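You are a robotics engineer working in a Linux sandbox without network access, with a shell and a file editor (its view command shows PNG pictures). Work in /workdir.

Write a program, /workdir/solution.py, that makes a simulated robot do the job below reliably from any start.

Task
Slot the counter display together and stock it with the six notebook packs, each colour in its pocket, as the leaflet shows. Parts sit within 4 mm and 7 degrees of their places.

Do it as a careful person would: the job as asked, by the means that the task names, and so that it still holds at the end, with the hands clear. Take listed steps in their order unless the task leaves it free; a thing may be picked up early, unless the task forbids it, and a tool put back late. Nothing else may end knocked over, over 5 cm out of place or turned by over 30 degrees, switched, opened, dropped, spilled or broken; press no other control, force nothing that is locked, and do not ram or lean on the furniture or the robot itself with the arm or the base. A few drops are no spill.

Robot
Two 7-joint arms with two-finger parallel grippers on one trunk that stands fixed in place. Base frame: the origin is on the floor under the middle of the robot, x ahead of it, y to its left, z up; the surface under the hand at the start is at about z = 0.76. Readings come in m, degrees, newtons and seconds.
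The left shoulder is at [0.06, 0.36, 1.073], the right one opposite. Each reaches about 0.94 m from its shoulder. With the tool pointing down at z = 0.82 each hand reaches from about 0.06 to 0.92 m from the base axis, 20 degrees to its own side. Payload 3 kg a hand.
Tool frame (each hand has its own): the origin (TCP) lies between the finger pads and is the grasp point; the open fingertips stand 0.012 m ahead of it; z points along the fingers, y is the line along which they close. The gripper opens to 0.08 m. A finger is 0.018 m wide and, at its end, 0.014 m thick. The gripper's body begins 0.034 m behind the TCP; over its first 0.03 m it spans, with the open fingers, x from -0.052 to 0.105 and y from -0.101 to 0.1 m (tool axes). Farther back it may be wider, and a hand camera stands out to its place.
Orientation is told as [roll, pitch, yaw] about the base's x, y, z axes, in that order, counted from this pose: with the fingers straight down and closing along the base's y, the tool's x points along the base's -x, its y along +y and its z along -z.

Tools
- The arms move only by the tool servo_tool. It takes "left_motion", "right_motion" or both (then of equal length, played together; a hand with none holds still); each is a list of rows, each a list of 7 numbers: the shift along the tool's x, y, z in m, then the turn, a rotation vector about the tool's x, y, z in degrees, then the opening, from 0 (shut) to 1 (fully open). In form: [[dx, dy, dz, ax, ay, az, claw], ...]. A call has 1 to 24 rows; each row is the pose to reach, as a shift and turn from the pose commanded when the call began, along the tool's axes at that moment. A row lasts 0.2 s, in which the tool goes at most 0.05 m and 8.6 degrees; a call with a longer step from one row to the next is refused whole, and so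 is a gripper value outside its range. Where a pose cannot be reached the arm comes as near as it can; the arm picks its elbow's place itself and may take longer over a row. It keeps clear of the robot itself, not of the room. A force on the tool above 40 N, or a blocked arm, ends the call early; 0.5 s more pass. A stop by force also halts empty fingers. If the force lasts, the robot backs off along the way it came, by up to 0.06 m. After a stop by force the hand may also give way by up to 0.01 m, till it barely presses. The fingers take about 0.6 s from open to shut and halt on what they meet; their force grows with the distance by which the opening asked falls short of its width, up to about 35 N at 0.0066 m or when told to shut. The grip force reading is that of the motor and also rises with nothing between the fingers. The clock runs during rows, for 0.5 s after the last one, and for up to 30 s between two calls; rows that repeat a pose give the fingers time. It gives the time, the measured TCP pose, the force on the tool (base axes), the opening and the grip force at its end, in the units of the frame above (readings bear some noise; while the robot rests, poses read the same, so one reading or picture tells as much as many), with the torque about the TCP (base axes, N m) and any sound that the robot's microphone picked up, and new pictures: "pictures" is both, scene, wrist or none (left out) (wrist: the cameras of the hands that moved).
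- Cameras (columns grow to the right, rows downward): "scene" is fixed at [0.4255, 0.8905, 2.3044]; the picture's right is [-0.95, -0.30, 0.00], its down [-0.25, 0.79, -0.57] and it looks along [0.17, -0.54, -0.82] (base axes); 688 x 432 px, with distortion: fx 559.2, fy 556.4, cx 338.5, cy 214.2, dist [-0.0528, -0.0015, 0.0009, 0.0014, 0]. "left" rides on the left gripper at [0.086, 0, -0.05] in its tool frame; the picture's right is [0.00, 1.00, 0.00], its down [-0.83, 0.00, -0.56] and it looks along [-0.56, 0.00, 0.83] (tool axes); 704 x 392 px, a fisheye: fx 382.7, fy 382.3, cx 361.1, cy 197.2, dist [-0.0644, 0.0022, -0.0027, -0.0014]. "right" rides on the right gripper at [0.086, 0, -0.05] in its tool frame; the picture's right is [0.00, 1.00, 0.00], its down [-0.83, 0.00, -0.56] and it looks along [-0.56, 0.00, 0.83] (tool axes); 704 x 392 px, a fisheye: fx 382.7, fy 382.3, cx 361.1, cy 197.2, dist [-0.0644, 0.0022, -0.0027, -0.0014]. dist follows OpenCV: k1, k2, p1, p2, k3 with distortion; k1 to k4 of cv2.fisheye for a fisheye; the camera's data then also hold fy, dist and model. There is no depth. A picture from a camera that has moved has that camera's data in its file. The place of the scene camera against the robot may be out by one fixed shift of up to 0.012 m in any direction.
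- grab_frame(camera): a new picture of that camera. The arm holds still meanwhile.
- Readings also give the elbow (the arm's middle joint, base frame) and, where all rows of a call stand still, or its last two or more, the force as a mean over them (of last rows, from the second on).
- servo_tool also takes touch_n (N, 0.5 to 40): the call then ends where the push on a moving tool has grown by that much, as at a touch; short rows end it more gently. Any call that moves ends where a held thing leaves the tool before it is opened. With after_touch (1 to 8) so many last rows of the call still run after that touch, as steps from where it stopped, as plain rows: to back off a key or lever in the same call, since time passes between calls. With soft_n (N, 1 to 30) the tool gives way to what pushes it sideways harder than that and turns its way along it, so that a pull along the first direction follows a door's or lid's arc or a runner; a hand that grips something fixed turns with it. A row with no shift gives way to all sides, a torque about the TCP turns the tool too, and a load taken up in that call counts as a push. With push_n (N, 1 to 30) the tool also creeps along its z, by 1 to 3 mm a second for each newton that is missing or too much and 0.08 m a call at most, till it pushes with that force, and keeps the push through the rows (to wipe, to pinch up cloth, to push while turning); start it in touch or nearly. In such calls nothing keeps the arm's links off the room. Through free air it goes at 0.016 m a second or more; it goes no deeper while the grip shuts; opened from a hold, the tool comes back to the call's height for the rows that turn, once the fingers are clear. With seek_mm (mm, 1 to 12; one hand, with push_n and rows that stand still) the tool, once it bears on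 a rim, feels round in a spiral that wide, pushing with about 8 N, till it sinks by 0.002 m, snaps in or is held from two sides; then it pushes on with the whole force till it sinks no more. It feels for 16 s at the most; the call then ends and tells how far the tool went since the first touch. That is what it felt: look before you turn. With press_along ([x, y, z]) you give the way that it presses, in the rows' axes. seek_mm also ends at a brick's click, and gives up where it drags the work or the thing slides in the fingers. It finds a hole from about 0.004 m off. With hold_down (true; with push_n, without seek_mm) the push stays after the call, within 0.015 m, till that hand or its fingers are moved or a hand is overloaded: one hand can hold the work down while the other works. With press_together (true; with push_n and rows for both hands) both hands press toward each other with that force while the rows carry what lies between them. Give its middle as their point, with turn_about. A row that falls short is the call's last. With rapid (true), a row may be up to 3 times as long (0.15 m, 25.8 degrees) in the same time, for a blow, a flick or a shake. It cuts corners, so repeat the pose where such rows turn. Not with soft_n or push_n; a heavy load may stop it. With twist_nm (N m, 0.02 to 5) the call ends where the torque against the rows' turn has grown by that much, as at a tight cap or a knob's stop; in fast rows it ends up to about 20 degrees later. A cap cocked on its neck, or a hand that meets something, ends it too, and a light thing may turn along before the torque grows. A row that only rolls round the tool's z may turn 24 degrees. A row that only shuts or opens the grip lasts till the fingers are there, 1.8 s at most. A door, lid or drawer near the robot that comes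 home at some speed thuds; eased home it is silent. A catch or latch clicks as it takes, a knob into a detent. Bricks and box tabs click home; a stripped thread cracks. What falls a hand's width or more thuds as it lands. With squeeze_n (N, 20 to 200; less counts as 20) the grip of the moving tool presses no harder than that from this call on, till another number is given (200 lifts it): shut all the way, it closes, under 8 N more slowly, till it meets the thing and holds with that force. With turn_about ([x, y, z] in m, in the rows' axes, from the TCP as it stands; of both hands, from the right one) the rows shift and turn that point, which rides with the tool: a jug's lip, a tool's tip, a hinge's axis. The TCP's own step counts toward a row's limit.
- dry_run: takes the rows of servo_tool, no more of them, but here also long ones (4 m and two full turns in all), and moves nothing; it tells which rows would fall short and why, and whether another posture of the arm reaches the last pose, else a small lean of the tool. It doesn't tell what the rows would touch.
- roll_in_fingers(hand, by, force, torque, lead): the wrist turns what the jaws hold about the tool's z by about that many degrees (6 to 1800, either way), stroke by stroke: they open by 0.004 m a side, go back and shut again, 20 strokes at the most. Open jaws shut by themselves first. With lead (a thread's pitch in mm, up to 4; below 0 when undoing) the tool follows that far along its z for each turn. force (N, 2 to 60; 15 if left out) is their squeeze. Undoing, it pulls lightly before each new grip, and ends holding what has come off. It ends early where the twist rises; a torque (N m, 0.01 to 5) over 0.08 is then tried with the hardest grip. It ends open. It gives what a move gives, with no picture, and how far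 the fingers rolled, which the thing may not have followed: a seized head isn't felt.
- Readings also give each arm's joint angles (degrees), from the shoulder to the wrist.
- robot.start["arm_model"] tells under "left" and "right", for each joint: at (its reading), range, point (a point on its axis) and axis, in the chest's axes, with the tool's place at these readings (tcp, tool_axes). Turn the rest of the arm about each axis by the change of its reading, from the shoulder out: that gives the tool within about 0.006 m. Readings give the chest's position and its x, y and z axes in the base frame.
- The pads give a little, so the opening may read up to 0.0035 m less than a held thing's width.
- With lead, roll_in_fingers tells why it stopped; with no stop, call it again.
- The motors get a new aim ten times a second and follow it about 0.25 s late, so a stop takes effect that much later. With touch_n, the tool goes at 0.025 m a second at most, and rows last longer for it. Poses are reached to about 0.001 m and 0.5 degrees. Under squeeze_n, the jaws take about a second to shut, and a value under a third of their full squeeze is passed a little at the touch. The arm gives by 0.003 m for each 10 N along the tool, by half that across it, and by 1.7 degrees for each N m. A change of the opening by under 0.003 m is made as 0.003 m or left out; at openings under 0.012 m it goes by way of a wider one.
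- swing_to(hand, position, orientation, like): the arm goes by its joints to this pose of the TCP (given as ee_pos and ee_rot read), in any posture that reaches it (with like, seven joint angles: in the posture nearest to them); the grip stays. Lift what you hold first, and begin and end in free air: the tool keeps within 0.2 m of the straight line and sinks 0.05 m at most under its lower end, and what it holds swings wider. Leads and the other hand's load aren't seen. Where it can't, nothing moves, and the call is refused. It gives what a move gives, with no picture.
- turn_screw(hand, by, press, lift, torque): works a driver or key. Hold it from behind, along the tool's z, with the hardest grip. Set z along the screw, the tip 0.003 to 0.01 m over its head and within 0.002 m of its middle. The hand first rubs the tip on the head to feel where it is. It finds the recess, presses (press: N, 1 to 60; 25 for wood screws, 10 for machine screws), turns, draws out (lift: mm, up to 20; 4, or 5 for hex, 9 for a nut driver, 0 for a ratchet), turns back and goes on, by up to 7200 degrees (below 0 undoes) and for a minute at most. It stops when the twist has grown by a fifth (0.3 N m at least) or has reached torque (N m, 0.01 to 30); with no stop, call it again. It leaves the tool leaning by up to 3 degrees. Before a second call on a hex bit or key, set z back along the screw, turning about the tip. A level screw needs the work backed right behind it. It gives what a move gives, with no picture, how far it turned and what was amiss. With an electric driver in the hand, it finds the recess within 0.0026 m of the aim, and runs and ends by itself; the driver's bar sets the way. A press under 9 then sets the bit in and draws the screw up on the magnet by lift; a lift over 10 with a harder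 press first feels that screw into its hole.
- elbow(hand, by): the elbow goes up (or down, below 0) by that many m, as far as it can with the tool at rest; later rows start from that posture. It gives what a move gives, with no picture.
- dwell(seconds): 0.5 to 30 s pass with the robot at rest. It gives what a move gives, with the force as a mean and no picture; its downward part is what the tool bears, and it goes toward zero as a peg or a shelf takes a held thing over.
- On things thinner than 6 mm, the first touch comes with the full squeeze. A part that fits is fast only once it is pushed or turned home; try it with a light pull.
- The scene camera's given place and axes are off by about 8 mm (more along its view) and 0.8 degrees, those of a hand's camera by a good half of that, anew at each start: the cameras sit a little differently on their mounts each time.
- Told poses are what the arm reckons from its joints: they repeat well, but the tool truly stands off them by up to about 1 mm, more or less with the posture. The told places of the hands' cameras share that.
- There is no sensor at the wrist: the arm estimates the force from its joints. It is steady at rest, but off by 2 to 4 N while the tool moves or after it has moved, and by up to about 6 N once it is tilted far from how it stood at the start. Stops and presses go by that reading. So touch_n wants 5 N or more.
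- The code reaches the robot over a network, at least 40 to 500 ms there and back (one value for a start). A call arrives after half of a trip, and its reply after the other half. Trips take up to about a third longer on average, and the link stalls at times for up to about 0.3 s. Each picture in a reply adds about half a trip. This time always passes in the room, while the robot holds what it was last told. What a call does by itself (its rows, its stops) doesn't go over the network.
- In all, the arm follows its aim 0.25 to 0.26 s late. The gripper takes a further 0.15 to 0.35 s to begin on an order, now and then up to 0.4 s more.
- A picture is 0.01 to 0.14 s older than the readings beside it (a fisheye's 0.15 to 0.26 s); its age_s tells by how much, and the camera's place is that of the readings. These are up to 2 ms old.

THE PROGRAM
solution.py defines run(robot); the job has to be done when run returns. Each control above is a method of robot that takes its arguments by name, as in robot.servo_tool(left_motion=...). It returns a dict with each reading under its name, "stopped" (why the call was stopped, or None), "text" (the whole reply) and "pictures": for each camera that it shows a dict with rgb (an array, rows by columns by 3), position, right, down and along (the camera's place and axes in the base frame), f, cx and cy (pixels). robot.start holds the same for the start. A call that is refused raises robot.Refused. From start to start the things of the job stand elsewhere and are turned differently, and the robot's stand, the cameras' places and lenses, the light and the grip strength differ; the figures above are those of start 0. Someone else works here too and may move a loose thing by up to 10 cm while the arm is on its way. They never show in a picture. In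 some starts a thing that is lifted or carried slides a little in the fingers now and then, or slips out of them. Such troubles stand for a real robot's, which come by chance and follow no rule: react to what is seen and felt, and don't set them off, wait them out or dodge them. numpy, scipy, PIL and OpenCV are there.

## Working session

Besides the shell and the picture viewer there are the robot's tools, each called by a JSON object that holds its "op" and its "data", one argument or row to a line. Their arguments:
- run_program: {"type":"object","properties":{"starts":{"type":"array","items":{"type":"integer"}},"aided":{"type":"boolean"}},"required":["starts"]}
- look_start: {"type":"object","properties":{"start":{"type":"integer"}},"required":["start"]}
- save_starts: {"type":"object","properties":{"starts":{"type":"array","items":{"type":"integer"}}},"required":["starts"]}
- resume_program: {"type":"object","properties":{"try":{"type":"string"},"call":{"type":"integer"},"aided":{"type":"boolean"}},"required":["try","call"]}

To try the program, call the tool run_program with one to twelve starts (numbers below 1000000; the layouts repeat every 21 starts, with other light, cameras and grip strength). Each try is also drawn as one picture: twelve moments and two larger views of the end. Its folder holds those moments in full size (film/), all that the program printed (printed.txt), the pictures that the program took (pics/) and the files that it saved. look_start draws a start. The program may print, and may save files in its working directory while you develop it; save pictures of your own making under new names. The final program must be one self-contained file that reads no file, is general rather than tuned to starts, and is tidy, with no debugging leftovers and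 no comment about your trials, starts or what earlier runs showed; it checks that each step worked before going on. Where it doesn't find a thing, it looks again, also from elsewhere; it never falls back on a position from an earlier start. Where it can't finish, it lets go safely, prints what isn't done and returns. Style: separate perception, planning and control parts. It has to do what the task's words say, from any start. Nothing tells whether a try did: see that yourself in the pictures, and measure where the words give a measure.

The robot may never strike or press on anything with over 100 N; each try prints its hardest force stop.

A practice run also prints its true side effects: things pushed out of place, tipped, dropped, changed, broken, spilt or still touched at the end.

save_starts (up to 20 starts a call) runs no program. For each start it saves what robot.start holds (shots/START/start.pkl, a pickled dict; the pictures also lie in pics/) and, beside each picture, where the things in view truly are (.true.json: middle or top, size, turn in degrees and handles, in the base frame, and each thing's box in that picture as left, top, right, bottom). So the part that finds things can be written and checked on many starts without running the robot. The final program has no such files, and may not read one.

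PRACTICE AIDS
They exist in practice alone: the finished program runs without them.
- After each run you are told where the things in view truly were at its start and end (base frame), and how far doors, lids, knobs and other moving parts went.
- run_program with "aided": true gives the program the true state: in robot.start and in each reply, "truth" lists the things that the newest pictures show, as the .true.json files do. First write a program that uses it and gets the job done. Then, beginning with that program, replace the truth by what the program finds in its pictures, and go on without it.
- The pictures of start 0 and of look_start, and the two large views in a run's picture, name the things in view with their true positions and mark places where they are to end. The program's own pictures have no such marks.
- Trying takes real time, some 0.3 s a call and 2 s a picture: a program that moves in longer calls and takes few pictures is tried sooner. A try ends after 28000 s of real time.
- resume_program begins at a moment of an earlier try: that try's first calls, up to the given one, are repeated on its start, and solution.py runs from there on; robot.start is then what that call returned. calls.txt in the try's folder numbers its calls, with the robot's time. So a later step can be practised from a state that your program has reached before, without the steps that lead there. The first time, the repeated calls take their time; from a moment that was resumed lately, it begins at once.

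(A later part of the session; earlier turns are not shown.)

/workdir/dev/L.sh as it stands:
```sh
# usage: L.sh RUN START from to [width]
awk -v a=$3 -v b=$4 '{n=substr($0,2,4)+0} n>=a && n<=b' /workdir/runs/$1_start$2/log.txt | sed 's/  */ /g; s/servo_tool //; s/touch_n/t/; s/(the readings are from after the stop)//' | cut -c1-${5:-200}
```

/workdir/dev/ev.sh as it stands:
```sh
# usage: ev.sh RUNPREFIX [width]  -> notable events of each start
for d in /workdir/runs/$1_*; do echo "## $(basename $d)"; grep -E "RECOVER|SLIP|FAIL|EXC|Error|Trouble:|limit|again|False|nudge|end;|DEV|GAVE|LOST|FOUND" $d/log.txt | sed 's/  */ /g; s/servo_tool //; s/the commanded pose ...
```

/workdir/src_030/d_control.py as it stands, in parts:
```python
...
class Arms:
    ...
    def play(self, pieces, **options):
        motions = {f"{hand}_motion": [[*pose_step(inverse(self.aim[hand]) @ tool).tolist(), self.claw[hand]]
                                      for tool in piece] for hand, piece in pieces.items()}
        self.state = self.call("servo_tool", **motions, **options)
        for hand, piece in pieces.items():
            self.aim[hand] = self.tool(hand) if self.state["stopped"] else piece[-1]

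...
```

```bash
cd /workdir && bash dev/ev.sh 031 200 | head -150
```

```text
## 031_start32
[ 54 139.6] nudge tall riser (585.9 -307.2 760.0 | -0.00 0.00 67.26)
[ 140 349.8] . {'push_n': 12, 'press_together': True} STOP row 4 (right hand): the force on the tool passed its limit a l [0.5536 0.0354 0.7871] F[0.7, -0.1, 2.3] w0.0 r [ 0.5142 -0.1935 0.7841] F[2.1
[ 159 391.5] . {'push_n': 12, 'press_together': True} STOP row 3 (right hand): the force on the tool passed its limit a l [0.5554 0.0424 0.7853] F[1.0, 2.4, 0.2] w0.0 r [ 0.516 -0.1937 0.7841] F[1.5, 
[ 253 622.7] Trouble: the plinth could not be brought within reach
[ 253 622.7] RECOVER
[ 439 1003.2] Trouble: the price board cannot be gripped where it is
[ 439 1003.2] RECOVER
[ 443 1009.8] Trouble: the price board cannot be gripped where it is
[ 443 1009.8] RECOVER
[ 447 1014.8] Trouble: the price board cannot be gripped where it is
[ 447 1014.8] RECOVER
[ 448 1016.5] Trouble: the price board cannot be gripped where it is
[ 448 1016.5] RECOVER
[ 448 1016.5] Trouble: the price board cannot be gripped where it is
[ 451 1027.5] end; cpu 78
## 031_start35
[ 55 147.4] nudge tall riser (558.5 -310.3 760.0 | -0.00 0.00 108.72)
[ 801 1526.1] posts False (-55.1 74.7 7.8 | 0.26 0.16 -89.83) (54.8 74.4 7.8 | -0.06 0.34 -90.00)
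[ 807 1532.6] posts False (-55.1 74.6 7.8 | 0.28 0.16 -89.80) (54.8 74.3 7.8 | -0.12 0.41 -89.98)
[ 814 1543.5] posts False (-55.1 74.6 7.8 | 0.37 0.08 -89.77) (54.7 74.3 7.8 | 0.52 -0.58 -90.00)
[ 821 1553.4] Trouble: a post leans
[ 821 1553.4] RECOVER
[ 838 1594.8] posts False (-55.2 74.5 7.8 | 0.16 0.13 -89.72) (54.5 74.5 7.8 | 0.20 -0.13 -89.99)
[ 844 1600.8] posts False (-55.3 74.5 7.8 | 0.15 0.21 -89.73) (54.4 74.5 7.7 | 0.21 -0.45 -89.99)
[ 850 1607.1] Trouble: a post leans
[ 850 1607.1] RECOVER
[ 864 1642.2] posts False (-55.4 74.4 7.8 | 0.32 0.02 -89.74) (54.2 74.8 7.8 | 0.49 -0.54 -90.18)
[ 867 1645.5] Trouble: a post leans
[ 867 1645.5] RECOVER
[ 881 1680.2] posts False (-55.4 74.3 7.8 | 0.05 0.24 -89.77) (54.0 74.8 7.7 | 0.09 -0.05 -90.18)
[ 887 1686.7] posts False (-55.5 74.2 7.8 | -0.06 0.32 -89.77) (53.9 74.8 7.7 | 0.60 -0.92 -90.17)
[ 893 1692.9] Trouble: a post leans
[ 893 1692.9] RECOVER
[ 907 1726.9] Trouble: a post leans
[ 915 1753.6] end; cpu 147
## 031_start38
[ 280 592.5] Trouble: the left hand has lost what it held
[ 280 592.5] RECOVER
[ 280 592.5] SLIP/LOST low board (624.0 361.9 801.5 | 0.30 -0.10 -89.90)
[ 298 623.2] FOUND low board 4 (622.9 367.4 765.8 | -0.23 0.00 -89.53) rel (-315.2 104.6 5.8 | -0.23 0.00 -1.41) sup 0.89
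[ 802 1509.4] posts False (-55.1 74.4 7.9 | -0.17 -0.15 90.20) (55.0 74.6 8.0 | -0.07 -0.05 89.97)
[ 808 1515.6] posts False (-55.2 74.3 7.9 | -0.23 -0.14 90.15) (54.9 74.6 7.9 | -0.10 -0.02 89.98)
[ 815 1526.7] posts False (-55.3 74.3 7.9 | -0.13 -0.17 89.99) (54.9 74.6 7.9 | -0.02 0.06 89.95)
[ 823 1546.1] end; cpu 126
## 031_start42
[ 426 1022.4] Trouble: the left hand has lost what it held
[ 426 1022.4] RECOVER
[ 426 1022.4] SLIP/LOST low riser (464.8 340.0 877.9 | -0.10 -0.10 89.90)
[ 445 1059.3] FOUND low riser 4 (466.3 337.7 760.0 | -0.00 -0.00 89.01) rel (-388.5 -85.1 -0.0 | -0.00 -0.00 -178.71) sup 0.90
[ 730 1657.6] Trouble: the right hand has lost what it held
[ 730 1657.6] RECOVER
[ 730 1657.6] SLIP/LOST post (725.4 -130.6 833.6 | -4.97 -4.35 179.74)
[ 746 1689.3] FOUND post 4 (962.4 -156.8 767.0 | 173.53 90.00 0.00) rel (87.7 429.9 7.0 | 81.33 90.00 0.00) sup 0.95
[ 827 1870.3] Trouble: the right hand has lost what it held
[ 827 1870.3] RECOVER
[ 827 1870.3] SLIP/LOST post (606.0 -108.0 836.5 | -7.95 -7.73 178.49)
[ 845 1902.9] FOUND post 4 (934.7 -79.2 767.0 | 172.95 90.00 0.00) rel (10.8 398.9 7.0 | 80.71 90.00 0.00) sup 0.93
[ 845 1902.9] nudge post (934.7 -79.2 767.0 | 172.95 90.00 0.00)
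[ 848 1923.3] . {} STOP row 22 (right hand): the force on the tool passed its limit r [ 0.8074 -0.0936 0.9204] F[-2.7, -0.3, -1.9] w0.0101
[ 848 1923.3] Trouble: the right hand was stopped in row 22 (right hand): the force on the tool passed its limit at 40 N (the readings are from after the stop); 
[ 848 1923.3] TRAVEL FAIL right (379.9 -570.0 1059.9 | 0.03 -0.03 0.00) -> (807.9 -94.9 836.0 | 0.00 -30.00 0.00) at (807.4 -93.6 920.4 | 0.30 -29.80 -0.00) q [-7.3, -31.3, -24.4, 148.6, -14.1, 61.1, 
[ 848 1923.3] RECOVER
[ 852 1929.3] nudge post (934.7 -79.2 767.0 | 172.95 90.00 0.00)
[ 854 1934.7] Trouble: the right hand was stopped in row 5 (right hand): the arm was blocked (forearm on something outside); 
[ 854 1934.7] TRAVEL FAIL right (787.5 -93.9 984.9 | 0.24 -29.65 0.03) -> (807.9 -94.9 836.0 | 0.00 -30.00 0.00) at (809.9 -93.5 920.5 | 0.40 -30.00 -0.10) q [23.6, 33.9, -3.5, 92.4, -17.9, 27.3, 35.1
[ 854 1934.7] RECOVER
[ 859 1942.2] nudge post (934.7 -79.2 767.0 | 172.95 90.00 0.00)
[ 861 1947.5] Trouble: the right hand was stopped in row 5 (right hand): the arm was blocked (forearm on something outside); 
[ 861 1947.5] TRAVEL FAIL right (789.9 -93.7 985.2 | 0.49 -29.94 -0.19) -> (807.9 -94.9 836.0 | 0.00 -30.00 0.00) at (809.2 -94.5 920.9 | 0.30 -30.30 -0.20) q [23.9, 34.1, -4.0, 92.2, -17.4, 26.6, 35.
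[ 861 1947.5] RECOVER
[ 866 1955.0] nudge post (934.7 -79.2 767.0 | 172.95 90.00 0.00)
[ 868 1960.3] Trouble: the right hand was stopped in row 5 (right hand): the arm was blocked (forearm on something outside); 
[ 868 1960.3] TRAVEL FAIL right (789.2 -94.7 985.3 | 0.27 -30.27 -0.20) -> (807.9 -94.9 836.0 | 0.00 -30.00 0.00) at (808.8 -94.6 920.9 | 0.20 -30.10 -0.30) q [24.6, 33.9, -4.8, 92.6, -17.7, 26.1, 35.
[ 876 1975.0] end; cpu 139
## 031_start44
[ 48 125.5] close_on low riser left (0.0 0.0 18.0 | 0.00 0.00 0.00) tool (525.9 -8.5 778.0 | 0.00 -0.00 136.63) False w 0.041
[ 241 595.2] Trouble: the plinth could not be brought within reach
[ 241 595.2] RECOVER
[ 426 1041.0] Trouble: the plinth could not be brought within reach
[ 426 1041.0] RECOVER
[ 613 1489.2] Trouble: the plinth could not be brought within reach
[ 613 1489.2] RECOVER
[ 798 1929.9] Trouble: the plinth could not be brought within reach
[ 798 1929.9] RECOVER
[ 984 2377.6] Trouble: the plinth could not be brought within reach
[ 990 2388.9] end; cpu 151
## 031_start47
[ 42 106.9] nudge low riser (593.3 -222.3 760.0 | -0.00 0.00 63.74)
[ 108 270.6] . {'push_n': 12, 'press_together': True} STOP row 4 (left hand): the force on the tool passed its limit at l [0.4903 0.1449 0.7852] F[-0.6, -1.8, -2.1] w0.0 r [ 0.5723 -0.1389 0.7858] F[-
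[ 125 311.4] . {'push_n': 12, 'press_together': True} STOP row 11 (left hand): the force on the tool passed its limit a l [0.5446 0.1481 0.7863] F[0.2, 2.5, -1.0] w0.0028 r [ 0.5148 -0.1452 0.7848] F[
[ 835 1550.7] posts False (-55.3 74.5 7.9 | -0.21 -0.36 90.37) (54.7 74.7 7.9 | -0.71 0.54 89.95)
[ 839 1554.5] posts False (-55.3 74.4 7.9 | -0.65 0.03 90.62) (54.6 75.1 7.9 | -0.38 -0.04 89.83)
[ 845 1560.3] posts False (-55.4 74.3 7.9 | -0.63 0.07 90.89) (54.6 75.0 7.9 | -0.39 -0.03 90.00)
[ 851 1569.8] posts False (-55.4 74.3 7.9 | -0.90 0.02 90.86) (54.5 74.8 7.9 | -0.31 0.00 90.02)
[ 859 1588.5] end; cpu 127
## 031_start48
[ 387 736.9] confirm board rack False (0.00 0.00 0.00 | 0.00 0.00 0.00) sup 0.41
[ 390 743.0] find_again board rack True (3.64 1.69 -0.00 | -0.00 -0.00 -0.18)
[ 824 1460.6] posts False (-56.1 74.6 8.0 | 0.41 0.27 -89.65) (54.8 74.2 7.8 | 0.28 0.15 -90.03)
[ 830 1465.9] Trouble: a post leans
[ 830 1465.9] RECOVER
[ 849 1505.2] Trouble: a post leans
[ 849 1505.2] RECOVER
[ 864 1537.9] posts False (-56.4 73.9 7.7 | 0.66 -0.23 -88.52) (54.5 74.1 7.7 | 0.12 0.31 -90.04)
[ 870 1543.2] Trouble: a post leans
[ 870 1543.2] RECOVER
[ 886 1578.3] posts False (-56.5 73.6 7.6 | -0.00 -0.02 -88.27) (54.5 74.1 7.6 | 0.07 0.35 -90.04)
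[ 892 1583.6] posts False (-56.5 73.6 7.6 | 0.08 -0.12 -88.28) (54.4 74.1 7.6 | 0.43 -0.22 -90.04)
[ 898 1588.9] Trouble: a post leans
[ 898 1588.9] RECOVER
[ 912 1621.8] posts False (-56.5 73.5 7.6 | 0.24 -0.24 -88.31) (54.2 74.1 7.5 | 0.11 0.20 -89.92)
[ 918 1627.1] posts False (-56.6 73.5 7.6 | 0.27 -0.28 -88.33) (54.2 74.1 7.4 | 0.12 0.22 -89.92)
[ 925 1637.1] posts False (-56.6 73.5 7.6 | 0.21 -0.44 -88.33) (54.1 74.1 7.4 | 0.24 -0.01 -89.93)
[ 934 1655.2] end; cpu 150
```

```bash
cd /workdir && cat dev/hooks.py dev/tail.py | head -260; cat dev/lib.py
```

```text
class _Done(BaseException): pass
def _rel(tb, p): return _fmt(inverse(tb.display[0].pose) @ p.pose)
_wrap(Table, 'read', None, lambda s, c, r, views: (_log('read ->', r, *[f"\n      {g[0].kind} {_fmt(g[0].pose)} sup {support(views, g, s.scene()):.2f}" for g in s.groups], [p.name for p in s.racks[1][1:]]), _save('read', views, s.scene(), s.scene(), r is not None)))
_wrap(Table, 'calibrate', None, lambda s, c, r, views, groups: (_log('mounts', *[_d(np.eye(4), s.mounts[h]) for h in HANDS], 'plinth', _fmt(s.display[0].pose)), len(groups) == 1 and _save('calib', views, groups[0], s.scene())))
_wrap(Table, 'confirm', lambda s, v, g, *a, **k: g[0].pose, lambda s, c, r, views, g, *a, **k: ((not r or gap_between(c, g[0].pose)[0] > 0.001) and _log('  confirm', g[0].kind, r, _d(c, g[0].pose), 'sup %.2f' % support(views, g, s.scene())), not r and _save('NOconfirm ' + g[0].kind, views, g, s.scene(), True)))
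_wrap(Table, 'find_again', lambda s, v, g: g[0].pose, lambda s, c, r, views, g: (_log('  find_again', g[0].kind, r, _d(c, g[0].pose)), _save('again ' + g[0].kind, views, g, s.scene(), True)))
_wrap(Table, 'find_lost', lambda s, v, p, near: _dump(_S['job'], 'lost'), lambda s, c, r, views, p, near: (_log('  FOUND' if r else '  NOT FOUND', p.name, len(views), _fmt(p.pose), 'rel', _rel(s, p), 'sup %.2f' % support(views, [p], s.scene())), _save('lost ' + p.name, views, [p], s.scene(), True)))
_wrap(Table, 'measure_part', lambda s, v, p, *a, **k: p.pose, lambda s, c, r, views, p, *a, **k: (_log('  part', p.name, r, _d(c, p.pose), 'sup %.2f' % support(views, [p], s.scene())), _save('part ' + p.name, views, [p], s.scene(), not r)))
_wrap(Table, 'measure_held', lambda s, v, p, *a, **k: (p.pose, s.display[0].pose), lambda s, c, r, views, p, *a, **k: (_log('  held', r, 'moved', _d(c[0], p.pose), 'disp', _d(c[1], s.display[0].pose), 'rel', _rel(s, p), 'sup', *['%.2f' % support([v], [p], [*s.scene(), p]) for v in views]), _save('held ' + p.name, views, [p, *s.display], [*s.scene(), p], not r)))
_wrap(Table, 'measure_offered', lambda s, v, p, *a, **k: p.pose, lambda s, c, r, views, p, *a, **k: (_log('  offered', r, 'moved', _d(c, p.pose), 'sup', *['%.2f' % support([v], [p], [*s.scene(), p]) for v in views]), _save('offered ' + p.name, views, [p], [*s.scene(), p], True)))
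def _stage(name):
    def before(s, *a, **k):
        tag = name + (' ' + a[0].name if a else '')
        _S['stage'] = _S.get('stage', 0) + 1; _S['job'] = s
        _dump(s, tag); _log('=====', tag)
        if _S['stage'] > _CFG.get('stages', 99): raise _Done()
    _wrap(Job, name, before)
    f = getattr(Job, name)
    def g(s, *a, **k):
        _S['job'] = s
        if _CFG.get('skip') and name != _CFG['skip']: return
        _CFG['skip'] = None
        return f(s, *a, **k)
    setattr(Job, name, g)
for _n in ('survey', 'bring_plinth', 'calibrate', 'fit'): _stage(_n)
_wrap(Handling, 'close_on', None, lambda s, c, r, g: _log(' close_on', g.part.name, g.hand, _fmt(g.grip @ DOWN), 'tool', _fmt(g.part.pose @ g.grip @ DOWN), r, 'w', s.arms.opening(g.hand)))
_wrap(Handling, 'lower', None, lambda s, c, r, h, d, *a: _log('  lower %.1f left %.1f' % (d * 1e3, r * 1e3)))
_wrap(Handling, 'drag', lambda s, g, h, t, n: _log(' drag', g.kind, h, len(t), _fmt(t[0] @ DOWN), _fmt(t[-1] @ DOWN)), lambda s, c, r, g, *a: _log(' dragged to', _fmt(g.pose)))
_wrap(Job, 'carry_plinth', lambda s, p: _log(' carry', _fmt(p[1][0]), _fmt(p[1][-1])), lambda s, c, r, *a: _log(' carried to', _fmt(s.table.display[0].pose)))
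_wrap(Job, 'true_up', lambda s, st: _log(' TRUEUP', _rel(s.table, st.part)), lambda s, c, r, st: _log(' trued', _rel(s.table, st.part)))
_wrap(Table, 'posts_toppled', None, lambda s, c, r, *a: _log('  posts', r, *[_rel(s, p) for p in s.posts]))
_fs = fit_shifted
def fit_shifted(views, body, others):
    b = body.pose; _fs(views, body, others)
    if body.pose is not b: _log('  SHIFTED', body.kind, _d(b, body.pose))
_wrap(Job, 'slide_rack', lambda s, r, g: _log(' slide', r[0].kind, _d(r[0].pose, g)))
_wrap(Handling, 'nudge', lambda s, r, k: _log(' nudge', r.kind, _fmt(r.pose)))
_wrap(Handling, 'hand_over', lambda s, h, g: _log(' HANDOVER from', h))
_wrap(Handling, 'put_down', lambda s, h, p: _log(' put_down', s.held[h].part.name, _fmt(p)))
_travel = Arms.travel
def _trav(s, hand, path, *a, **k):
    start = s.aim[hand]; q = s.state[hand + '_joint angles']
    try: return _travel(s, hand, path, *a, **k)
    except Trouble as e:
        w = Wrist(hand, path[-1])
        if 'lost what' not in str(e): _log('TRAVEL FAIL', hand, _fmt(start @ DOWN), '->', _fmt(path[-1] @ DOWN), 'at', _fmt(s.tool(hand) @ DOWN), 'q', q, '->', s.state[hand + '_joint angles'], 'wrist %.3f tw %.0f bend %.0f roll %.0f' % (w.stretch, w.twist, w.bend, w.roll), 'other', _fmt(s.tool(OTHER[hand]) @ DOWN), 'elbows', s.state['left_elbow'], s.state['right_elbow'], 'WHY', s.state['text'][:300].replace('\n', ' '))
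        raise
Arms.travel = _trav
_wrap(Job, 'insert', None, lambda s, c, r, h, place: _log(' inserted, height %.1f drop %.1f' % (s.height_over(h, place) * 1e3, r * 1e3)))
_wrap(Arms, 'unwind', lambda s, h, t: (s.state[h + '_joint angles'], _S['t']), lambda s, c, r, h, t: _log('  unwind', h, c[0], '->', s.state[h + '_joint angles'], '%.1fs' % (_S['t'] - c[1])))
_ti = Trouble.__init__
def _tinit(s, *a): _ti(s, *a); _log('  Trouble:', *a)
Trouble.__init__ = _tinit
_wrap(Job, 'recover', lambda s, *a: _log('RECOVER'))
def _lose(s, part):
    if part not in s.lost:
        _log('SLIP/LOST', part.name, _fmt(part.pose)); _S['robot'].grab_frame(camera='scene')
_wrap(Table, 'lose', _lose)
_wrap(Handling, 'lift_out', lambda s, h: _log(' lift', s.held[h].part.name, h))
if _CFG.get('goon'):
    _persist = Job.persist
    def _pers(s, action, *a):
        try: return _persist(s, action, *a)
        except Trouble as e:
            if not a: raise
            _log('GAVE UP on', a[0].name, e); _S['robot'].grab_frame(camera='scene')
            s.finish(); s.steps.remove(a[0]); s.table.lost = []
    Job.persist = _pers
if 'attempts' in _CFG: ATTEMPTS = _CFG['attempts']


# ---------------- DEV TAIL ----------------
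import pickle as _pk, base64 as _b64, time as _tm, traceback as _tb, zlib as _zl
np.set_printoptions(precision=4, suppress=True, linewidth=220)
_CFG = __CFG__
_S = dict(n=0, t=0.0, truth={}, job=None, k=0, shots={})
def _log(*a):
    line = ' '.join(map(str, (f"[{_S['n']:4d} {_S['t']:6.1f}]", *a))); open('log.txt', 'a').write(line + '\n'); _S['last'] = line[-160:]
def _fmt(T):
    e = Rotation.from_matrix(T[:3, :3]).as_euler('xyz', degrees=True)
    return '(%.1f %.1f %.1f | %.2f %.2f %.2f)' % (*(T[:3, 3] * 1e3), *e)
def _d(a, b):
    s = pose_step(inverse(a) @ b)
    return '(%.2f %.2f %.2f | %.2f %.2f %.2f)' % (*(s[:3] * 1e3), *s[3:])
class _Robot:
    def __init__(s, r): s.r = r; s.start = r.start; s.Refused = r.Refused; _S['t'] = r.start['time_s']
    def __getattr__(s, name):
        f = getattr(s.r, name)
        def g(**kw):
            _S['n'] += 1
            out = f(**kw); _S['t'] = out.get('time_s', _S['t'])
            if out.get('truth'): _S['truth'] = out['truth']
            if name != 'grab_frame':
                hs = [h for h in HANDS if h + '_motion' in kw or kw.get('hand') == h]
                snd = [l for l in out.get('text', '').split('\n') if 'sound' in l.lower() or 'heard' in l.lower() or 'fell short' in l.lower()]
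                if 'push_n' in kw and _CFG.get('pushtext'): _log(out['text'][:400])
                if out.get('stopped') or snd or 'push_n' in kw or _CFG.get('verbose') or 'touch_n' in kw:
                    _log('   .', name, {k: v for k, v in kw.items() if 'motion' not in k}, 'STOP ' + str(out['stopped']).replace('the force on the tool changed by as much as was asked', 'touch').replace('stopped in ', '').replace("; the commanded pose now lies on the row's line, as far along as the tool got", '')[:_CFG.get('stoplen', 60)] if out.get('stopped') else '', *snd,
                         *[f"{h[0]} {np.array(out[h + '_ee_pos'])} F{out[h + '_contact_force']} w{out[h + '_gripper_width']}" for h in hs])
            return out
        return g
def _overlay(view, bodies, scene, sc=1.5):
    im = cv2.resize(np.ascontiguousarray(view.rgb[:, :, ::-1]), None, fx=sc, fy=sc, interpolation=cv2.INTER_CUBIC)
    for l in outlines([view], bodies, scene, 300):
        for (u, v), o in zip(view.project(l.points), l.borne_out()):
            cv2.circle(im, (int(((u + .5) * sc - .5) * 16), int(((v + .5) * sc - .5) * 16)), 14, (0, 255, 0) if o else (255, 0, 255), -1, cv2.LINE_AA, 4)
    return np.ascontiguousarray(im[::-1, ::-1])
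def _save(tag, views, bodies, scene, force=False):
    if not (_CFG.get('overlays') or force): return
    ims = [_overlay(v, bodies, scene, 1.5 if len(views) < 3 else 1) for v in views[:8]]
    nc = 1 if len(ims) < 3 else 2
    while len(ims) % nc: ims.append(ims[0] * 0)
    _S['k'] += 1
    cv2.imwrite(f"o{_S['n']:04d}_{_S['k']:03d}_{tag.replace(' ', '_')}.jpg", np.vstack([np.hstack(ims[i:i + nc]) for i in range(0, len(ims), nc)]))
def _wrap(cls, name, before=None, after=None):
    f = getattr(cls, name)
    def g(self, *a, **k):
        ctx = before(self, *a, **k) if before else None
        r = f(self, *a, **k)
        if after: after(self, ctx, r, *a, **k)
        return r
    setattr(cls, name, g)
__HOOKS__
class _P(_pk.Pickler):
    def persistent_id(s, o):
        if isinstance(o, Shape): return 'S' + next((k for k, v in SHAPES.items() if v is o), 'post')
        if isinstance(o, _Robot): return 'R'
        if isinstance(o, type) and o.__name__ in globals() and globals()[o.__name__] is o and o.__module__ == __name__: return 'C' + o.__name__
        return None
    def reducer_override(s, o):
        if type(o).__module__ == __name__ and not isinstance(o, (type, Shape, _Robot)) and hasattr(o, '__dict__'):
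            import copyreg
            return copyreg._reconstructor, (type(o), object, None), {k: v for k, v in o.__dict__.items() if k != 'state'}
        return NotImplemented
class _U(_pk.Unpickler):
    def persistent_load(s, i): return SHAPES[i[1:]] if i[0] == 'S' else _S['robot'] if i == 'R' else globals()[i[1:]]
def _dump(job, tag):
    with open(f"state_{_S['n']:04d}_{tag.replace(' ', '_')}.pkl", 'wb') as f: _P(f).dump(job)
_run = run
def run(robot):
    import io
    _S['robot'] = robot = _Robot(robot)
    if _CFG.get('state'):
        job = _U(io.BytesIO(_zl.decompress(_b64.b64decode(_CFG['state'])))).load()
        for b in [*job.table.scene(), *job.table.lost, *(g.part for g in job.held.values())]: b.__dict__.setdefault('reversible', b.kind == 'post' or 'riser' in b.kind)
        job.arms.state = robot.start; _S['n'] = _CFG['call']
        def init(self, robot): self.__dict__.update(job.__dict__)
        Job.__init__ = init
    t = _tm.process_time()
    try: _run(robot)
    except _Done: _log('DEV STOP')
    except Exception: _log('EXC', '\n'.join(l for l in _tb.format_exc().split('\n') if ('File' in l and not l.endswith(' in g')) or l[:1] not in ' ')[-700:])
    print(_S.get('last', ''))
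    _log('end; cpu %.0f' % (_tm.process_time() - t))
    if _CFG.get('shots'): _pk.dump(_S['shots'], open('shots.pkl', 'wb'))
import sys, pickle, time, glob
import numpy as np
np.set_printoptions(precision=4,suppress=True,linewidth=200)
src="".join(open(f).read() for f in sorted(glob.glob("/workdir/src/[a-e]*_*.py")))
exec(compile(src,'solution','exec'))
def mkview(p,mount=np.eye(4)):
    T=np.eye(4); T[:3,3],T[:3,:3]=p['ee']; far=pose((0,0,5))
    h=p['hand']; o='left' if h=='right' else 'right'
    return View(p,h,mount,{h:T,o:far},{h:p['width'],o:0.08})
def overlay(view,bodies,scene,sc=2,crop=None,match=True):
    im=cv2.resize(np.ascontiguousarray(view.rgb[:,:,::-1]),None,fx=sc,fy=sc,interpolation=cv2.INTER_CUBIC)
    for l in outlines([view],bodies,scene,2000):
        px=view.project(l.points); ok=l.borne_out()
        for (u,v),o in zip(px,ok):
            cv2.circle(im,(int(((u+.5)*sc-.5)*16),int(((v+.5)*sc-.5)*16)),14,(0,255,0) if o else (255,0,255),-1,cv2.LINE_AA,4)
    return np.ascontiguousarray(im[::-1,::-1])
def mosaic(ims,nc,fn='/workdir/v/a.png'):
    ims=list(ims)
    while len(ims)%nc: ims.append(ims[0]*0)
    cv2.imwrite(fn,np.vstack([np.hstack(ims[i:i+nc]) for i in range(0,len(ims),nc)]))
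def at(kind,contents,place):
    g=loaded(kind,contents); place_bodies(g,place); return g
import json, os
_CAM=np.eye(4); _CAM[:3,:3]=np.array([[0,1,0],[-0.829,0,-0.559],[-0.559,0,0.829]]).T; _CAM[:3,3]=[0.086,0,-0.05]; _CAM=rigid(_CAM)
class _U(pickle.Unpickler):
    def persistent_load(s,i): return SHAPES[i[1:]] if i[0]=='S' else None if i=='R' else globals()[i[1:]]
def rundir(run): return sorted(glob.glob(f'/workdir/runs/{run}*'))[0]
def load_state(run,call):
    fs=sorted(glob.glob(rundir(run)+'/state_*.pkl')); f=[x for x in fs if int(os.path.basename(x)[6:10])<=call][-1]
    return _U(open(f,'rb')).load()
def picfile(run,call):
    d=rundir(run)
    files=sorted((f for f in glob.glob(d+'/pics/*.png') if not os.path.basename(f).startswith('000_')),key=lambda f:int(os.path.basename(f).split('_')[0]))
    grabs=[int(l.split()[0]) for l in open(d+'/calls.txt') if 'grab_frame' in l]
    n=min(len(files),len(grabs))
    return files[-n:][int(np.argmin([abs(g-call) for g in grabs[-n:]]))]
def view_of(run,call,mounts,width=0.08):
    f=picfile(run,call); p=json.load(open(f[:-4]+'.json')); p['rgb']=cv2.imread(f)[:,:,::-1].copy()
    h='left' if 'left' in os.path.basename(f) else 'right'; T=np.eye(4); T[:3,:3]=np.array([p['right'],p['down'],p['along']]).T; T[:3,3]=p['position']
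    return View(p,h,mounts[h],{h:rigid(T)@inverse(_CAM),OTHER[h]:pose((0,0,5))},{h:width,OTHER[h]:0.08})
def fmt(T):
    e=Rotation.from_matrix(T[:3,:3]).as_euler('xyz',degrees=True); return '(%.1f %.1f %.1f | %.2f %.2f %.2f)'%(*(T[:3,3]*1e3),*e)
def dd(a,b):
    s=pose_step(inverse(a)@b); return '(%.2f %.2f %.2f | %.2f %.2f %.2f)'%(*(s[:3]*1e3),*s[3:])
def grabs(run,a,b): return [int(l.split()[0]) for l in open(rundir(run)+'/calls.txt') if 'grab_frame' in l and a<int(l.split()[0])<=b]
def stages(run): return [(int(os.path.basename(f)[6:10]),os.path.basename(f)[11:-4]) for f in sorted(glob.glob(rundir(run)+'/state_*.pkl'))]
```

```bash
cd /workdir && grep -nE "=====|carry|carried|drag|STOP|put_down|slide|Trouble|lift" runs/031_start32/log.txt | sed 's/  */ /g; s/servo_tool //' | cut -c1-230 | grep -v "touch" | head -90
```

```text
1:[ 0 0.0] ===== survey
13:[ 14 21.1] ===== bring_plinth
17:[ 22 66.9] lift tall riser right
18:[ 23 69.0] put_down tall riser (440.0 -348.3 760.0 | 0.00 0.00 0.00)
24:[ 35 97.1] lift low riser left
25:[ 36 99.1] put_down low riser (490.0 176.7 760.0 | 0.00 0.00 0.00)
31:[ 49 125.5] lift low riser left
32:[ 50 127.6] put_down low riser (490.0 276.7 760.0 | 0.00 0.00 0.00)
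36:[ 54 139.6] drag tall riser right 11 (593.6 -288.8 832.0 | -0.00 -15.00 -30.00) (609.0 -251.9 832.0 | -0.00 -15.00 -30.00)
42:[ 66 166.9] dragged to (602.2 -269.7 760.0 | -0.00 -0.00 66.24)
46:[ 73 180.5] lift tall riser right
47:[ 74 182.6] put_down tall riser (540.0 -448.3 760.0 | 0.00 0.00 180.00)
50:[ 83 206.1] drag plinth right 20 (726.3 -104.4 798.0 | 0.00 0.00 90.00) (433.6 -82.9 798.0 | 0.00 0.00 90.00)
54:[ 93 227.5] dragged to (522.7 -89.9 760.0 | 0.00 -0.00 92.06)
55:[ 93 227.5] carry (522.7 -89.9 760.0 | 0.00 -0.00 92.06) (530.0 -90.0 760.0 | -0.00 -0.00 155.20)
62:[ 112 280.0] carried to (526.5 -88.9 760.0 | 0.00 -0.00 153.61)
63:[ 112 280.0] carry (526.5 -88.9 760.0 | 0.00 -0.00 153.61) (530.0 -90.0 760.0 | -0.00 -0.00 -124.07)
67:[ 122 307.3] . {'push_n': 12, 'press_together': True} STOP row 10 (right hand): the arm was blocked (forearm on the oth l [0.5755 0.0082 0.7854] F[1.1, -0.6, 2.1] w0.0 r [ 0.4826 -0.183 0.7858] F[-1.7, -1.7, 1.9] w0.0
68:[ 123 308.6] . {'push_n': 12, 'press_together': True} STOP row 4 (right hand): the arm was blocked (forearm on the othe l [0.5759 0.0142 0.7856] F[1.2, -0.7, 1.5] w0.0 r [ 0.4852 -0.1805 0.7845] F[-0.8, -1.2, 1.8] w0.0
69:[ 129 320.4] carried to (529.4 -82.9 760.0 | 0.00 -0.00 153.66)
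70:[ 129 320.4] carry (529.4 -82.9 760.0 | 0.00 -0.00 153.66) (530.0 -90.0 760.0 | -0.00 -0.00 -138.24)
74:[ 139 348.6] . {'push_n': 12, 'press_together': True} STOP row 7 (right hand): the arm was blocked (forearm on the othe l [0.555 0.0341 0.7864] F[1.0, -0.4, 2.0] w0.0 r [ 0.5119 -0.1936 0.7849] F[0.7, -0.8, 0.1] w0.0
75:[ 140 349.8] . {'push_n': 12, 'press_together': True} STOP row 4 (right hand): the force on the tool passed its limit a l [0.5536 0.0354 0.7871] F[0.7, -0.1, 2.3] w0.0 r [ 0.5142 -0.1935 0.7841] F[2.1, 0.2, 0.9] w0.0101
76:[ 148 364.6] carried to (529.9 -81.4 760.0 | 0.00 -0.00 154.25)
77:[ 148 364.6] carry (529.9 -81.4 760.0 | 0.00 -0.00 154.25) (530.0 -90.0 760.0 | -0.00 -0.00 -137.99)
81:[ 158 390.3] . {'push_n': 12, 'press_together': True} STOP row 5 (right hand): the arm was blocked (forearm on the othe l [0.5547 0.0405 0.7852] F[-0.4, 0.2, 2.0] w0.0 r [ 0.5142 -0.1949 0.7842] F[-0.1, 0.5, 0.5] w0.0
82:[ 159 391.5] . {'push_n': 12, 'press_together': True} STOP row 3 (right hand): the force on the tool passed its limit a l [0.5554 0.0424 0.7853] F[1.0, 2.4, 0.2] w0.0 r [ 0.516 -0.1937 0.7841] F[1.5, 0.0, 0.0] w0.0022
83:[ 166 405.5] carried to (529.7 -81.1 760.0 | 0.00 -0.00 154.15)
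84:[ 166 405.5] carry (529.7 -81.1 760.0 | 0.00 -0.00 154.15) (530.0 -90.0 760.0 | 0.00 -0.00 -138.04)
88:[ 176 433.8] . {'push_n': 12, 'press_together': True} STOP row 9 (right hand): the arm was blocked (forearm on the othe l [0.5525 0.0346 0.7855] F[1.5, 0.2, 1.7] w0.0 r [ 0.5135 -0.1914 0.7855] F[0.3, -0.7, 1.1] w0.0
89:[ 177 435.1] . {'push_n': 12, 'press_together': True} STOP row 4 (right hand): the arm was blocked (hand on something o l [0.5516 0.0368 0.7858] F[1.9, 0.0, 1.6] w0.0 r [ 0.5163 -0.1904 0.7846] F[-0.5, -1.9, 2.6] w0.0
90:[ 184 448.8] carried to (531.5 -79.3 760.0 | 0.00 -0.00 154.73)
91:[ 184 448.8] carry (531.5 -79.3 760.0 | 0.00 -0.00 154.73) (530.0 -90.0 760.0 | 0.00 -0.00 -140.61)
95:[ 194 474.6] . {'push_n': 12, 'press_together': True} STOP row 5 (right hand): the arm was blocked (forearm on the othe l [0.5546 0.0438 0.7853] F[1.6, -0.7, 1.4] w0.0 r [ 0.5174 -0.1917 0.7849] F[0.4, -0.2, 0.2] w0.0
96:[ 195 475.9] . {'push_n': 12, 'press_together': True} STOP row 4 (right hand): the arm was blocked (forearm on the othe l [0.5544 0.0464 0.7848] F[1.3, -1.1, 1.7] w0.0 r [ 0.5196 -0.1906 0.7841] F[-0.2, -0.6, 0.1] w0.0
97:[ 202 489.2] carried to (531.8 -78.1 760.0 | 0.00 -0.00 154.86)
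98:[ 202 489.2] carry (531.8 -78.1 760.0 | 0.00 -0.00 154.86) (530.0 -90.0 760.0 | -0.00 -0.00 -129.32)
103:[ 212 517.8] . {'push_n': 12, 'press_together': True} STOP row 8 (right hand): the arm was blocked (forearm on the othe l [0.5579 0.0232 0.7856] F[2.7, -0.7, 3.6] w0.0 r [ 0.507 -0.1822 0.7843] F[-0.2, -1.4, 1.2] w0.0
105:[ 218 530.6] carried to (531.9 -74.4 760.0 | 0.00 0.00 163.61)
106:[ 218 530.6] carry (531.9 -74.4 760.0 | 0.00 0.00 163.61) (530.0 -90.0 760.0 | 0.00 -0.00 -130.92)
113:[ 236 578.0] carried to (534.0 -84.9 760.0 | -0.00 -0.00 -131.56)
114:[ 236 578.0] carry (534.0 -84.9 760.0 | -0.00 -0.00 -131.56) (530.0 -90.0 760.0 | -0.00 -0.00 -90.00)
120:[ 253 622.7] carried to (533.8 -90.8 760.0 | -0.00 -0.00 -104.08)
121:[ 253 622.7] Trouble: the plinth could not be brought within reach
123:[ 257 627.9] ===== bring_plinth
125:[ 259 629.4] carry (531.7 -90.7 760.0 | -0.00 -0.00 -104.23) (530.0 -90.0 760.0 | -0.00 -0.00 -90.00)
131:[ 275 667.9] carried to (530.2 -90.0 760.0 | -0.00 -0.00 -92.44)
132:[ 275 667.9] ===== calibrate
134:[ 294 710.4] ===== fit panel
139:[ 301 727.4] lift panel left
149:[ 325 771.6] ===== fit panel
153:[ 334 793.6] lift panel left
165:[ 360 843.3] ===== fit panel
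166:[ 360 843.3] slide board rack (0.00 -85.00 -0.00 | 0.00 0.00 0.00)
170:[ 370 861.0] lift low riser left
171:[ 371 863.1] put_down low riser (440.0 151.7 760.0 | 0.00 0.00 90.00)
177:[ 383 889.1] lift low riser left
178:[ 384 891.2] put_down low riser (465.0 326.7 760.0 | 0.00 0.00 90.00)
188:[ 411 948.5] lift panel left
202:[ 439 1003.2] ===== fit price board
203:[ 439 1003.2] Trouble: the price board cannot be gripped where it is
205:[ 443 1009.8] ===== fit price board
206:[ 443 1009.8] Trouble: the price board cannot be gripped where it is
208:[ 447 1014.8] ===== fit price board
209:[ 447 1014.8] Trouble: the price board cannot be gripped where it is
211:[ 448 1016.5] ===== fit price board
212:[ 448 1016.5] Trouble: the price board cannot be gripped where it is
214:[ 448 1016.5] ===== fit price board
215:[ 448 1016.5] Trouble: the price board cannot be gripped where it is
```

```bash
cd /workdir && ls runs/031_start32 | head -50; ls runs/031_start32/film | head -20
```

```text
calls.txt
film
film.png
log.txt
pics
printed.txt
solution.py
state_0000_survey.pkl
state_0014_bring_plinth.pkl
state_0257_bring_plinth.pkl
state_0275_calibrate.pkl
state_0294_fit_panel.pkl
state_0325_fit_panel.pkl
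state_0360_fit_panel.pkl
state_0439_fit_price_board.pkl
state_0443_fit_price_board.pkl
state_0447_fit_price_board.pkl
state_0448_fit_price_board.pkl
00_0s.png
01_64s.png
02_89s.png
03_132s.png
04_189s.png
05_242s.png
06_338s.png
07_423s.png
08_586s.png
09_805s.png
10_894s.png
11_1028s.png
```

```bash
cd /workdir && ls dev; sed -n 112,126p runs/031_start32/calls.txt | cut -c1-260; bash dev/L.sh 031 32 110 130 330
```

```text
L.sh
base.py
c1.py
c2.py
c3.py
c4.py
cover.py
ev.sh
h1.py
h2.py
h3.py
he0_left.npy
he0_right.npy
hooks.py
last.sh
lay.py
layouts.pkl
lib.py
m1.py
m2.py
m3.py
m4.py
m5.py
m6.py
m7.py
meas.py
mini.py
paper.py
pfit.py
pic.py
pp.sh
s2.py
show.py
slips.py
sub.py
survey_old.py
t1.py
t10.py
t11.py
t12.py
t13.py
t14.py
t2.py
t3.py
t4.py
t5.py
t6.py
t7.py
t8.py
t9.py
tail.py
why.py
x_board.py
x_drop.py
x_grip.py
x_press.py
112 280.2 s grab_frame
113 283.2 s servo_tool
114 284.7 s swing_to
115 288.3 s servo_tool
116 289.4 s servo_tool
117 291.1 s swing_to
118 296.3 s servo_tool
119 298.4 s servo_tool
120 302.2 s servo_tool
121 304.9 s servo_tool
122 307.3 s servo_tool
123 308.6 s servo_tool
124 309.7 s servo_tool
125 310.9 s servo_tool
126 312.8 s servo_tool
[ 112 280.0] carried to (526.5 -88.9 760.0 | 0.00 -0.00 153.61)
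[ 112 280.0] carry (526.5 -88.9 760.0 | 0.00 -0.00 153.61) (530.0 -90.0 760.0 | -0.00 -0.00 -124.07)
[ 114 284.7] unwind left [35.5, -57.6, -57.7, 144.7, -46.5, 79.9, 5.7] -> [13.4, -38.8, -42.6, 147.4, -27.7, 66.0, -10.4] 1.5s
[ 117 291.1] unwind right [-17.2, -29.5, -15.0, 148.7, -8.4, 60.4, -26.0] -> [13.6, -39.0, -42.8, 147.4, -28.1, 66.1, -9.8] 1.7s
[ 121 304.9] . {'t': 10} l [0.5786 0.015 0.7861] F[1.8, 0.7, 2.3] w0.0 r [ 0.4746 -0.1934 0.7864] F[1.4, -0.8, 1.3] w0.0
[ 122 307.3] . {'push_n': 12, 'press_together': True} STOP row 10 (right hand): the arm was blocked (forearm on the oth l [0.5755 0.0082 0.7854] F[1.1, -0.6, 2.1] w0.0 r [ 0.4826 -0.183 0.7858] F[-1.7, -1.7, 1.9] w0.0
[ 123 308.6] . {'push_n': 12, 'press_together': True} STOP row 4 (right hand): the arm was blocked (forearm on the othe l [0.5759 0.0142 0.7856] F[1.2, -0.7, 1.5] w0.0 r [ 0.4852 -0.1805 0.7845] F[-0.8, -1.2, 1.8] w0.0
[ 129 320.4] carried to (529.4 -82.9 760.0 | 0.00 -0.00 153.66)
[ 129 320.4] carry (529.4 -82.9 760.0 | 0.00 -0.00 153.66) (530.0 -90.0 760.0 | -0.00 -0.00 -138.24)
```

View /workdir/runs/031_start32/film/06_338s.png

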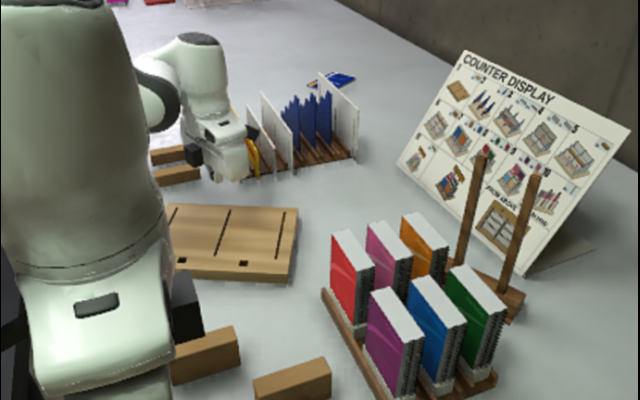

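```bash
cd /workdir && cat build.py; cat dev/x_press.py; cat dev/why.py | head -40; python - <<'E'
import pickle,glob
f=sorted(glob.glob('/workdir/shots/*/start.pkl'))[0]
s=pickle.load(open(f,'rb'))
import pprint; pprint.pprint(s['arm_model'],width=200)
print(s.keys())
E
```

```text
#!/usr/bin/env python3
"""build.py final | build.py [key=value ...] [state=runs/.../state_xxx.pkl]"""
import sys, glob, base64, zlib, re
src = ''.join(open(f).read() for f in sorted(glob.glob('/workdir/src/[a-e]*_*.py')))
if sys.argv[1:] != ['final']:
    cfg = {}; exp = ''
    for a in sys.argv[1:]:
        k, v = a.split('=')
        if k == 'state':
            cfg['state'] = base64.b64encode(zlib.compress(open(v, 'rb').read())).decode()
            cfg['call'] = int(re.search(r'state_(\d+)', v).group(1)); cfg['skip'] = re.search(r'state_\d+_(survey|bring_plinth|calibrate|fit|lost)', v).group(1).replace('lost', 'fit'); print('resume at call', cfg['call'])
        elif k == 'exp': exp = open(v).read()
        else: cfg[k] = eval(v)
    src += open('/workdir/dev/tail.py').read().replace('__HOOKS__', open('/workdir/dev/hooks.py').read()).replace('__CFG__', repr(cfg)) + exp
compile(src, 'solution.py', 'exec')
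open('/workdir/solution.py', 'w').write(src)
print(len(src.splitlines()), 'lines')
def _stages(self):
    arms, table = self.arms, self.table
    self.site = plan_site(table.display[0], table.racked)
    self.drag_plinth()
    _dump(self, 'bring_plinth')
    r = [g[0] for g in table.loose]
    self.clear_away([Body('plinth', self.site, Shape().block(0.4, 0.5, 0.1))])
    _dump(self, 'bring_plinth')
    P = table.display[0]
    for k, (out, turn) in enumerate(((-EY, 50), (-EY, 30), (-EX, 45))):
        away = abs(out @ P.shape.size) / 2 + 0.016
        loc = {h: tool_pose(SIDE[h] * out * away + 0.024 * EZ, 0) for h in HANDS}
        for h in HANDS:
            yaw = min((0, 90, 180, 270), key=lambda y: abs(wrap(yaw_of(P.pose) + turn / 2 + y + 10 * SIDE[h])))
            loc[h] = tool_pose(SIDE[h] * out * (away + (0.008 if (yaw % 180 == 0) == (abs(out[1]) > 0) else 0)) + 0.024 * EZ, yaw)
        first = {h: P.pose @ loc[h] for h in HANDS}
        _log('first', [_fmt(t @ DOWN) for t in first.values()])
        self.hover(first, table.display)
        arms.follow({h: [raised(first[h], l) for l in np.linspace(0.045, 0, 10)] for h in HANDS}, touch_n=10)
        arms.follow({h: [arms.aim[h]] * 10 for h in HANDS}, push_n=12, press_together=True)
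        _log(arms.state['text'][:60], arms.state['stopped'], [(_d(first[h], arms.tool(h)), arms.force(h)) for h in HANDS], arms.state['text'].split('chest axes')[-1][50:600])
        c = P.pose.copy()
        paths = {h: [c @ pose(yaw=a) @ inverse(c) @ arms.aim[h] for a in np.linspace(0, turn, 2 + int(abs(turn) / 3))] for h in HANDS}
        arms.follow(paths, push_n=12, press_together=True)
        _log(arms.state['stopped'], [(_d(paths[h][-1], arms.tool(h)), arms.force(h)) for h in HANDS], arms.state['text'].split('chest axes')[-1][50:600])
        place_bodies(table.display, c @ pose(yaw=turn))
        arms.follow({h: [pose(P.pose[:3, :3] @ out * SIDE[h] * d) @ arms.aim[h] for d in (0.004, 0.008)] for h in HANDS})
        self.rise_and_see(HANDS, table.display)
        _log('now', _fmt(P.pose))
    return []
Job.stages = _stages
import sys; sys.path.insert(0,'/workdir/dev')
from lib import *
import lib
globals().update({k:v for k,v in vars(lib).items() if not k.startswith('__')})
def why(run,call):
    job=load_state(run,call); t=job.table
    step=job.steps_left()[0]; part=step.part or job.choose(step)
    print('==',run,call,step.name,fmt(part.pose),'snags',len(part.snags),'held',job.held)
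    scene=[b for b in t.scene() if b is not part]
    print('plinth',fmt(t.display[0].pose),[(g[0].kind,fmt(g[0].pose)) for g in t.groups[1:]])
    opts=all_grasps(part.kind); print('all',len(opts))
    r=in_reach(opts,part.pose); print('reach',len(r))
    a=with_room(r,part.pose,[TABLE],(0,)); print('table only',len(a))
    for backs in ((0,),(0,0.015,0.03),(0,0.015,0.03,STAND_OFF)):
        w=with_room(r,part.pose,[*scene,TABLE],backs); print('room',backs,len(w))
    u=ways_to_take(part,opts,t.scene()); print('ways',len(u))
    for g in u[:6]: print('   ',g.hand,fmt(g.grip@DOWN),'tilt %.0f'%tilt_of(part.pose@g.grip),'cost %.1f'%g.cost,g.width,g.depth)
    goal=job.goal_for(part,step); print('direct',len(goal.ways(u)),'takers',len(goal.ways(opts)))
    return job,part,u,goal
if __name__=='__main__':
    for a in sys.argv[1:]:
        run,call=a.split(':'); why(run,int(call))
{'left': {'at': [6.2, -1.84, 2.57, 117.33, 0.09, 64.5, 8.71],
          'axis': [[0.0, 0.0, -1.0], [0.108, 0.9942, 0.0], [0.0319, -0.0035, -0.9995], [0.1524, 0.9883, 0.0014], [-0.8922, 0.137, 0.4304], [0.1518, 0.9884, 0.0001], [-0.0002, 0.0, 1.0]],
          'point': [[0.06, 0.36, 0.0], [0.06, 0.36, 0.0], [0.0499, 0.3611, 0.3158], [0.1314, 0.3485, 0.3185], [0.5091, 0.2904, 0.2277], [0.5091, 0.2904, 0.2277], [0.5961, 0.2771, 0.1207]],
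          'range': [[-164.0, 164.0], [-99.0, 99.0], [-164.0, 164.0], [6.0, 174.0], [-164.0, 164.0], [-33.0, 179.0], [-209.0, 119.0]],
          'slides': [False, False, False, False, False, False, False],
          'tcp': [0.5961, 0.2771, 0.0207],
          'tool_axes': [[-1.0, 0.0004, -0.0002], [0.0004, 1.0, 0.0], [0.0002, 0.0, -1.0]]},
 'right': {'at': [10.29, -0.81, 4.31, 121.59, 0.03, 59.24, 14.57],
           'axis': [[0.0, 0.0, 1.0], [-0.1785, 0.9839, 0.0], [-0.0139, -0.0025, 0.9999], [-0.252, 0.9677, -0.0011], [0.8316, 0.216, -0.5117], [-0.2517, 0.9678, -0.0006], [-0.0002, -0.0006, -1.0]],
           'point': [[0.06, -0.36, 0.0], [0.06, -0.36, 0.0], [0.0556, -0.3608, 0.316], [0.1354, -0.34, 0.3171], [0.4956, -0.2464, 0.1915], [0.4956, -0.2464, 0.1915], [0.5807, -0.2243, 0.0845]],
           'range': [[-164.0, 164.0], [-99.0, 99.0], [-164.0, 164.0], [6.0, 174.0], [-164.0, 164.0], [-33.0, 179.0], [-209.0, 119.0]],
           'slides': [False, False, False, False, False, False, False],
           'tcp': [0.5807, -0.2243, -0.0155],
           'tool_axes': [[-1.0, -0.0001, 0.0002], [-0.0001, 1.0, -0.0006], [-0.0002, -0.0006, -1.0]]}}
dict_keys(['stopped', 'text', 'time_s', 'left_ee_pos', 'left_ee_rot', 'left_contact_force', 'left_wrist_torque', 'left_gripper_width', 'left_gripper_force', 'left_joint angles', 'left_elbow', 'right_ee_pos', 'right_ee_rot', 'right_contact_force', 'right_wrist_torque', 'right_gripper_width', 'right_gripper_force', 'right_joint angles', 'right_elbow', 'chest position', 'chest axes', 'pictures', 'arm_model'])
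```

```bash
cd /workdir && cat > solution.py <<'E'
def run(robot):
    s = robot.start
    for k in ('left_ee_pos','left_ee_rot','left_joint angles','left_elbow','right_ee_pos','right_ee_rot','right_joint angles','right_elbow'): print(k, s[k])
    print(s['text'][:1200])
    robot.grab_frame(camera='scene')
E
```

```text
(no output)
```

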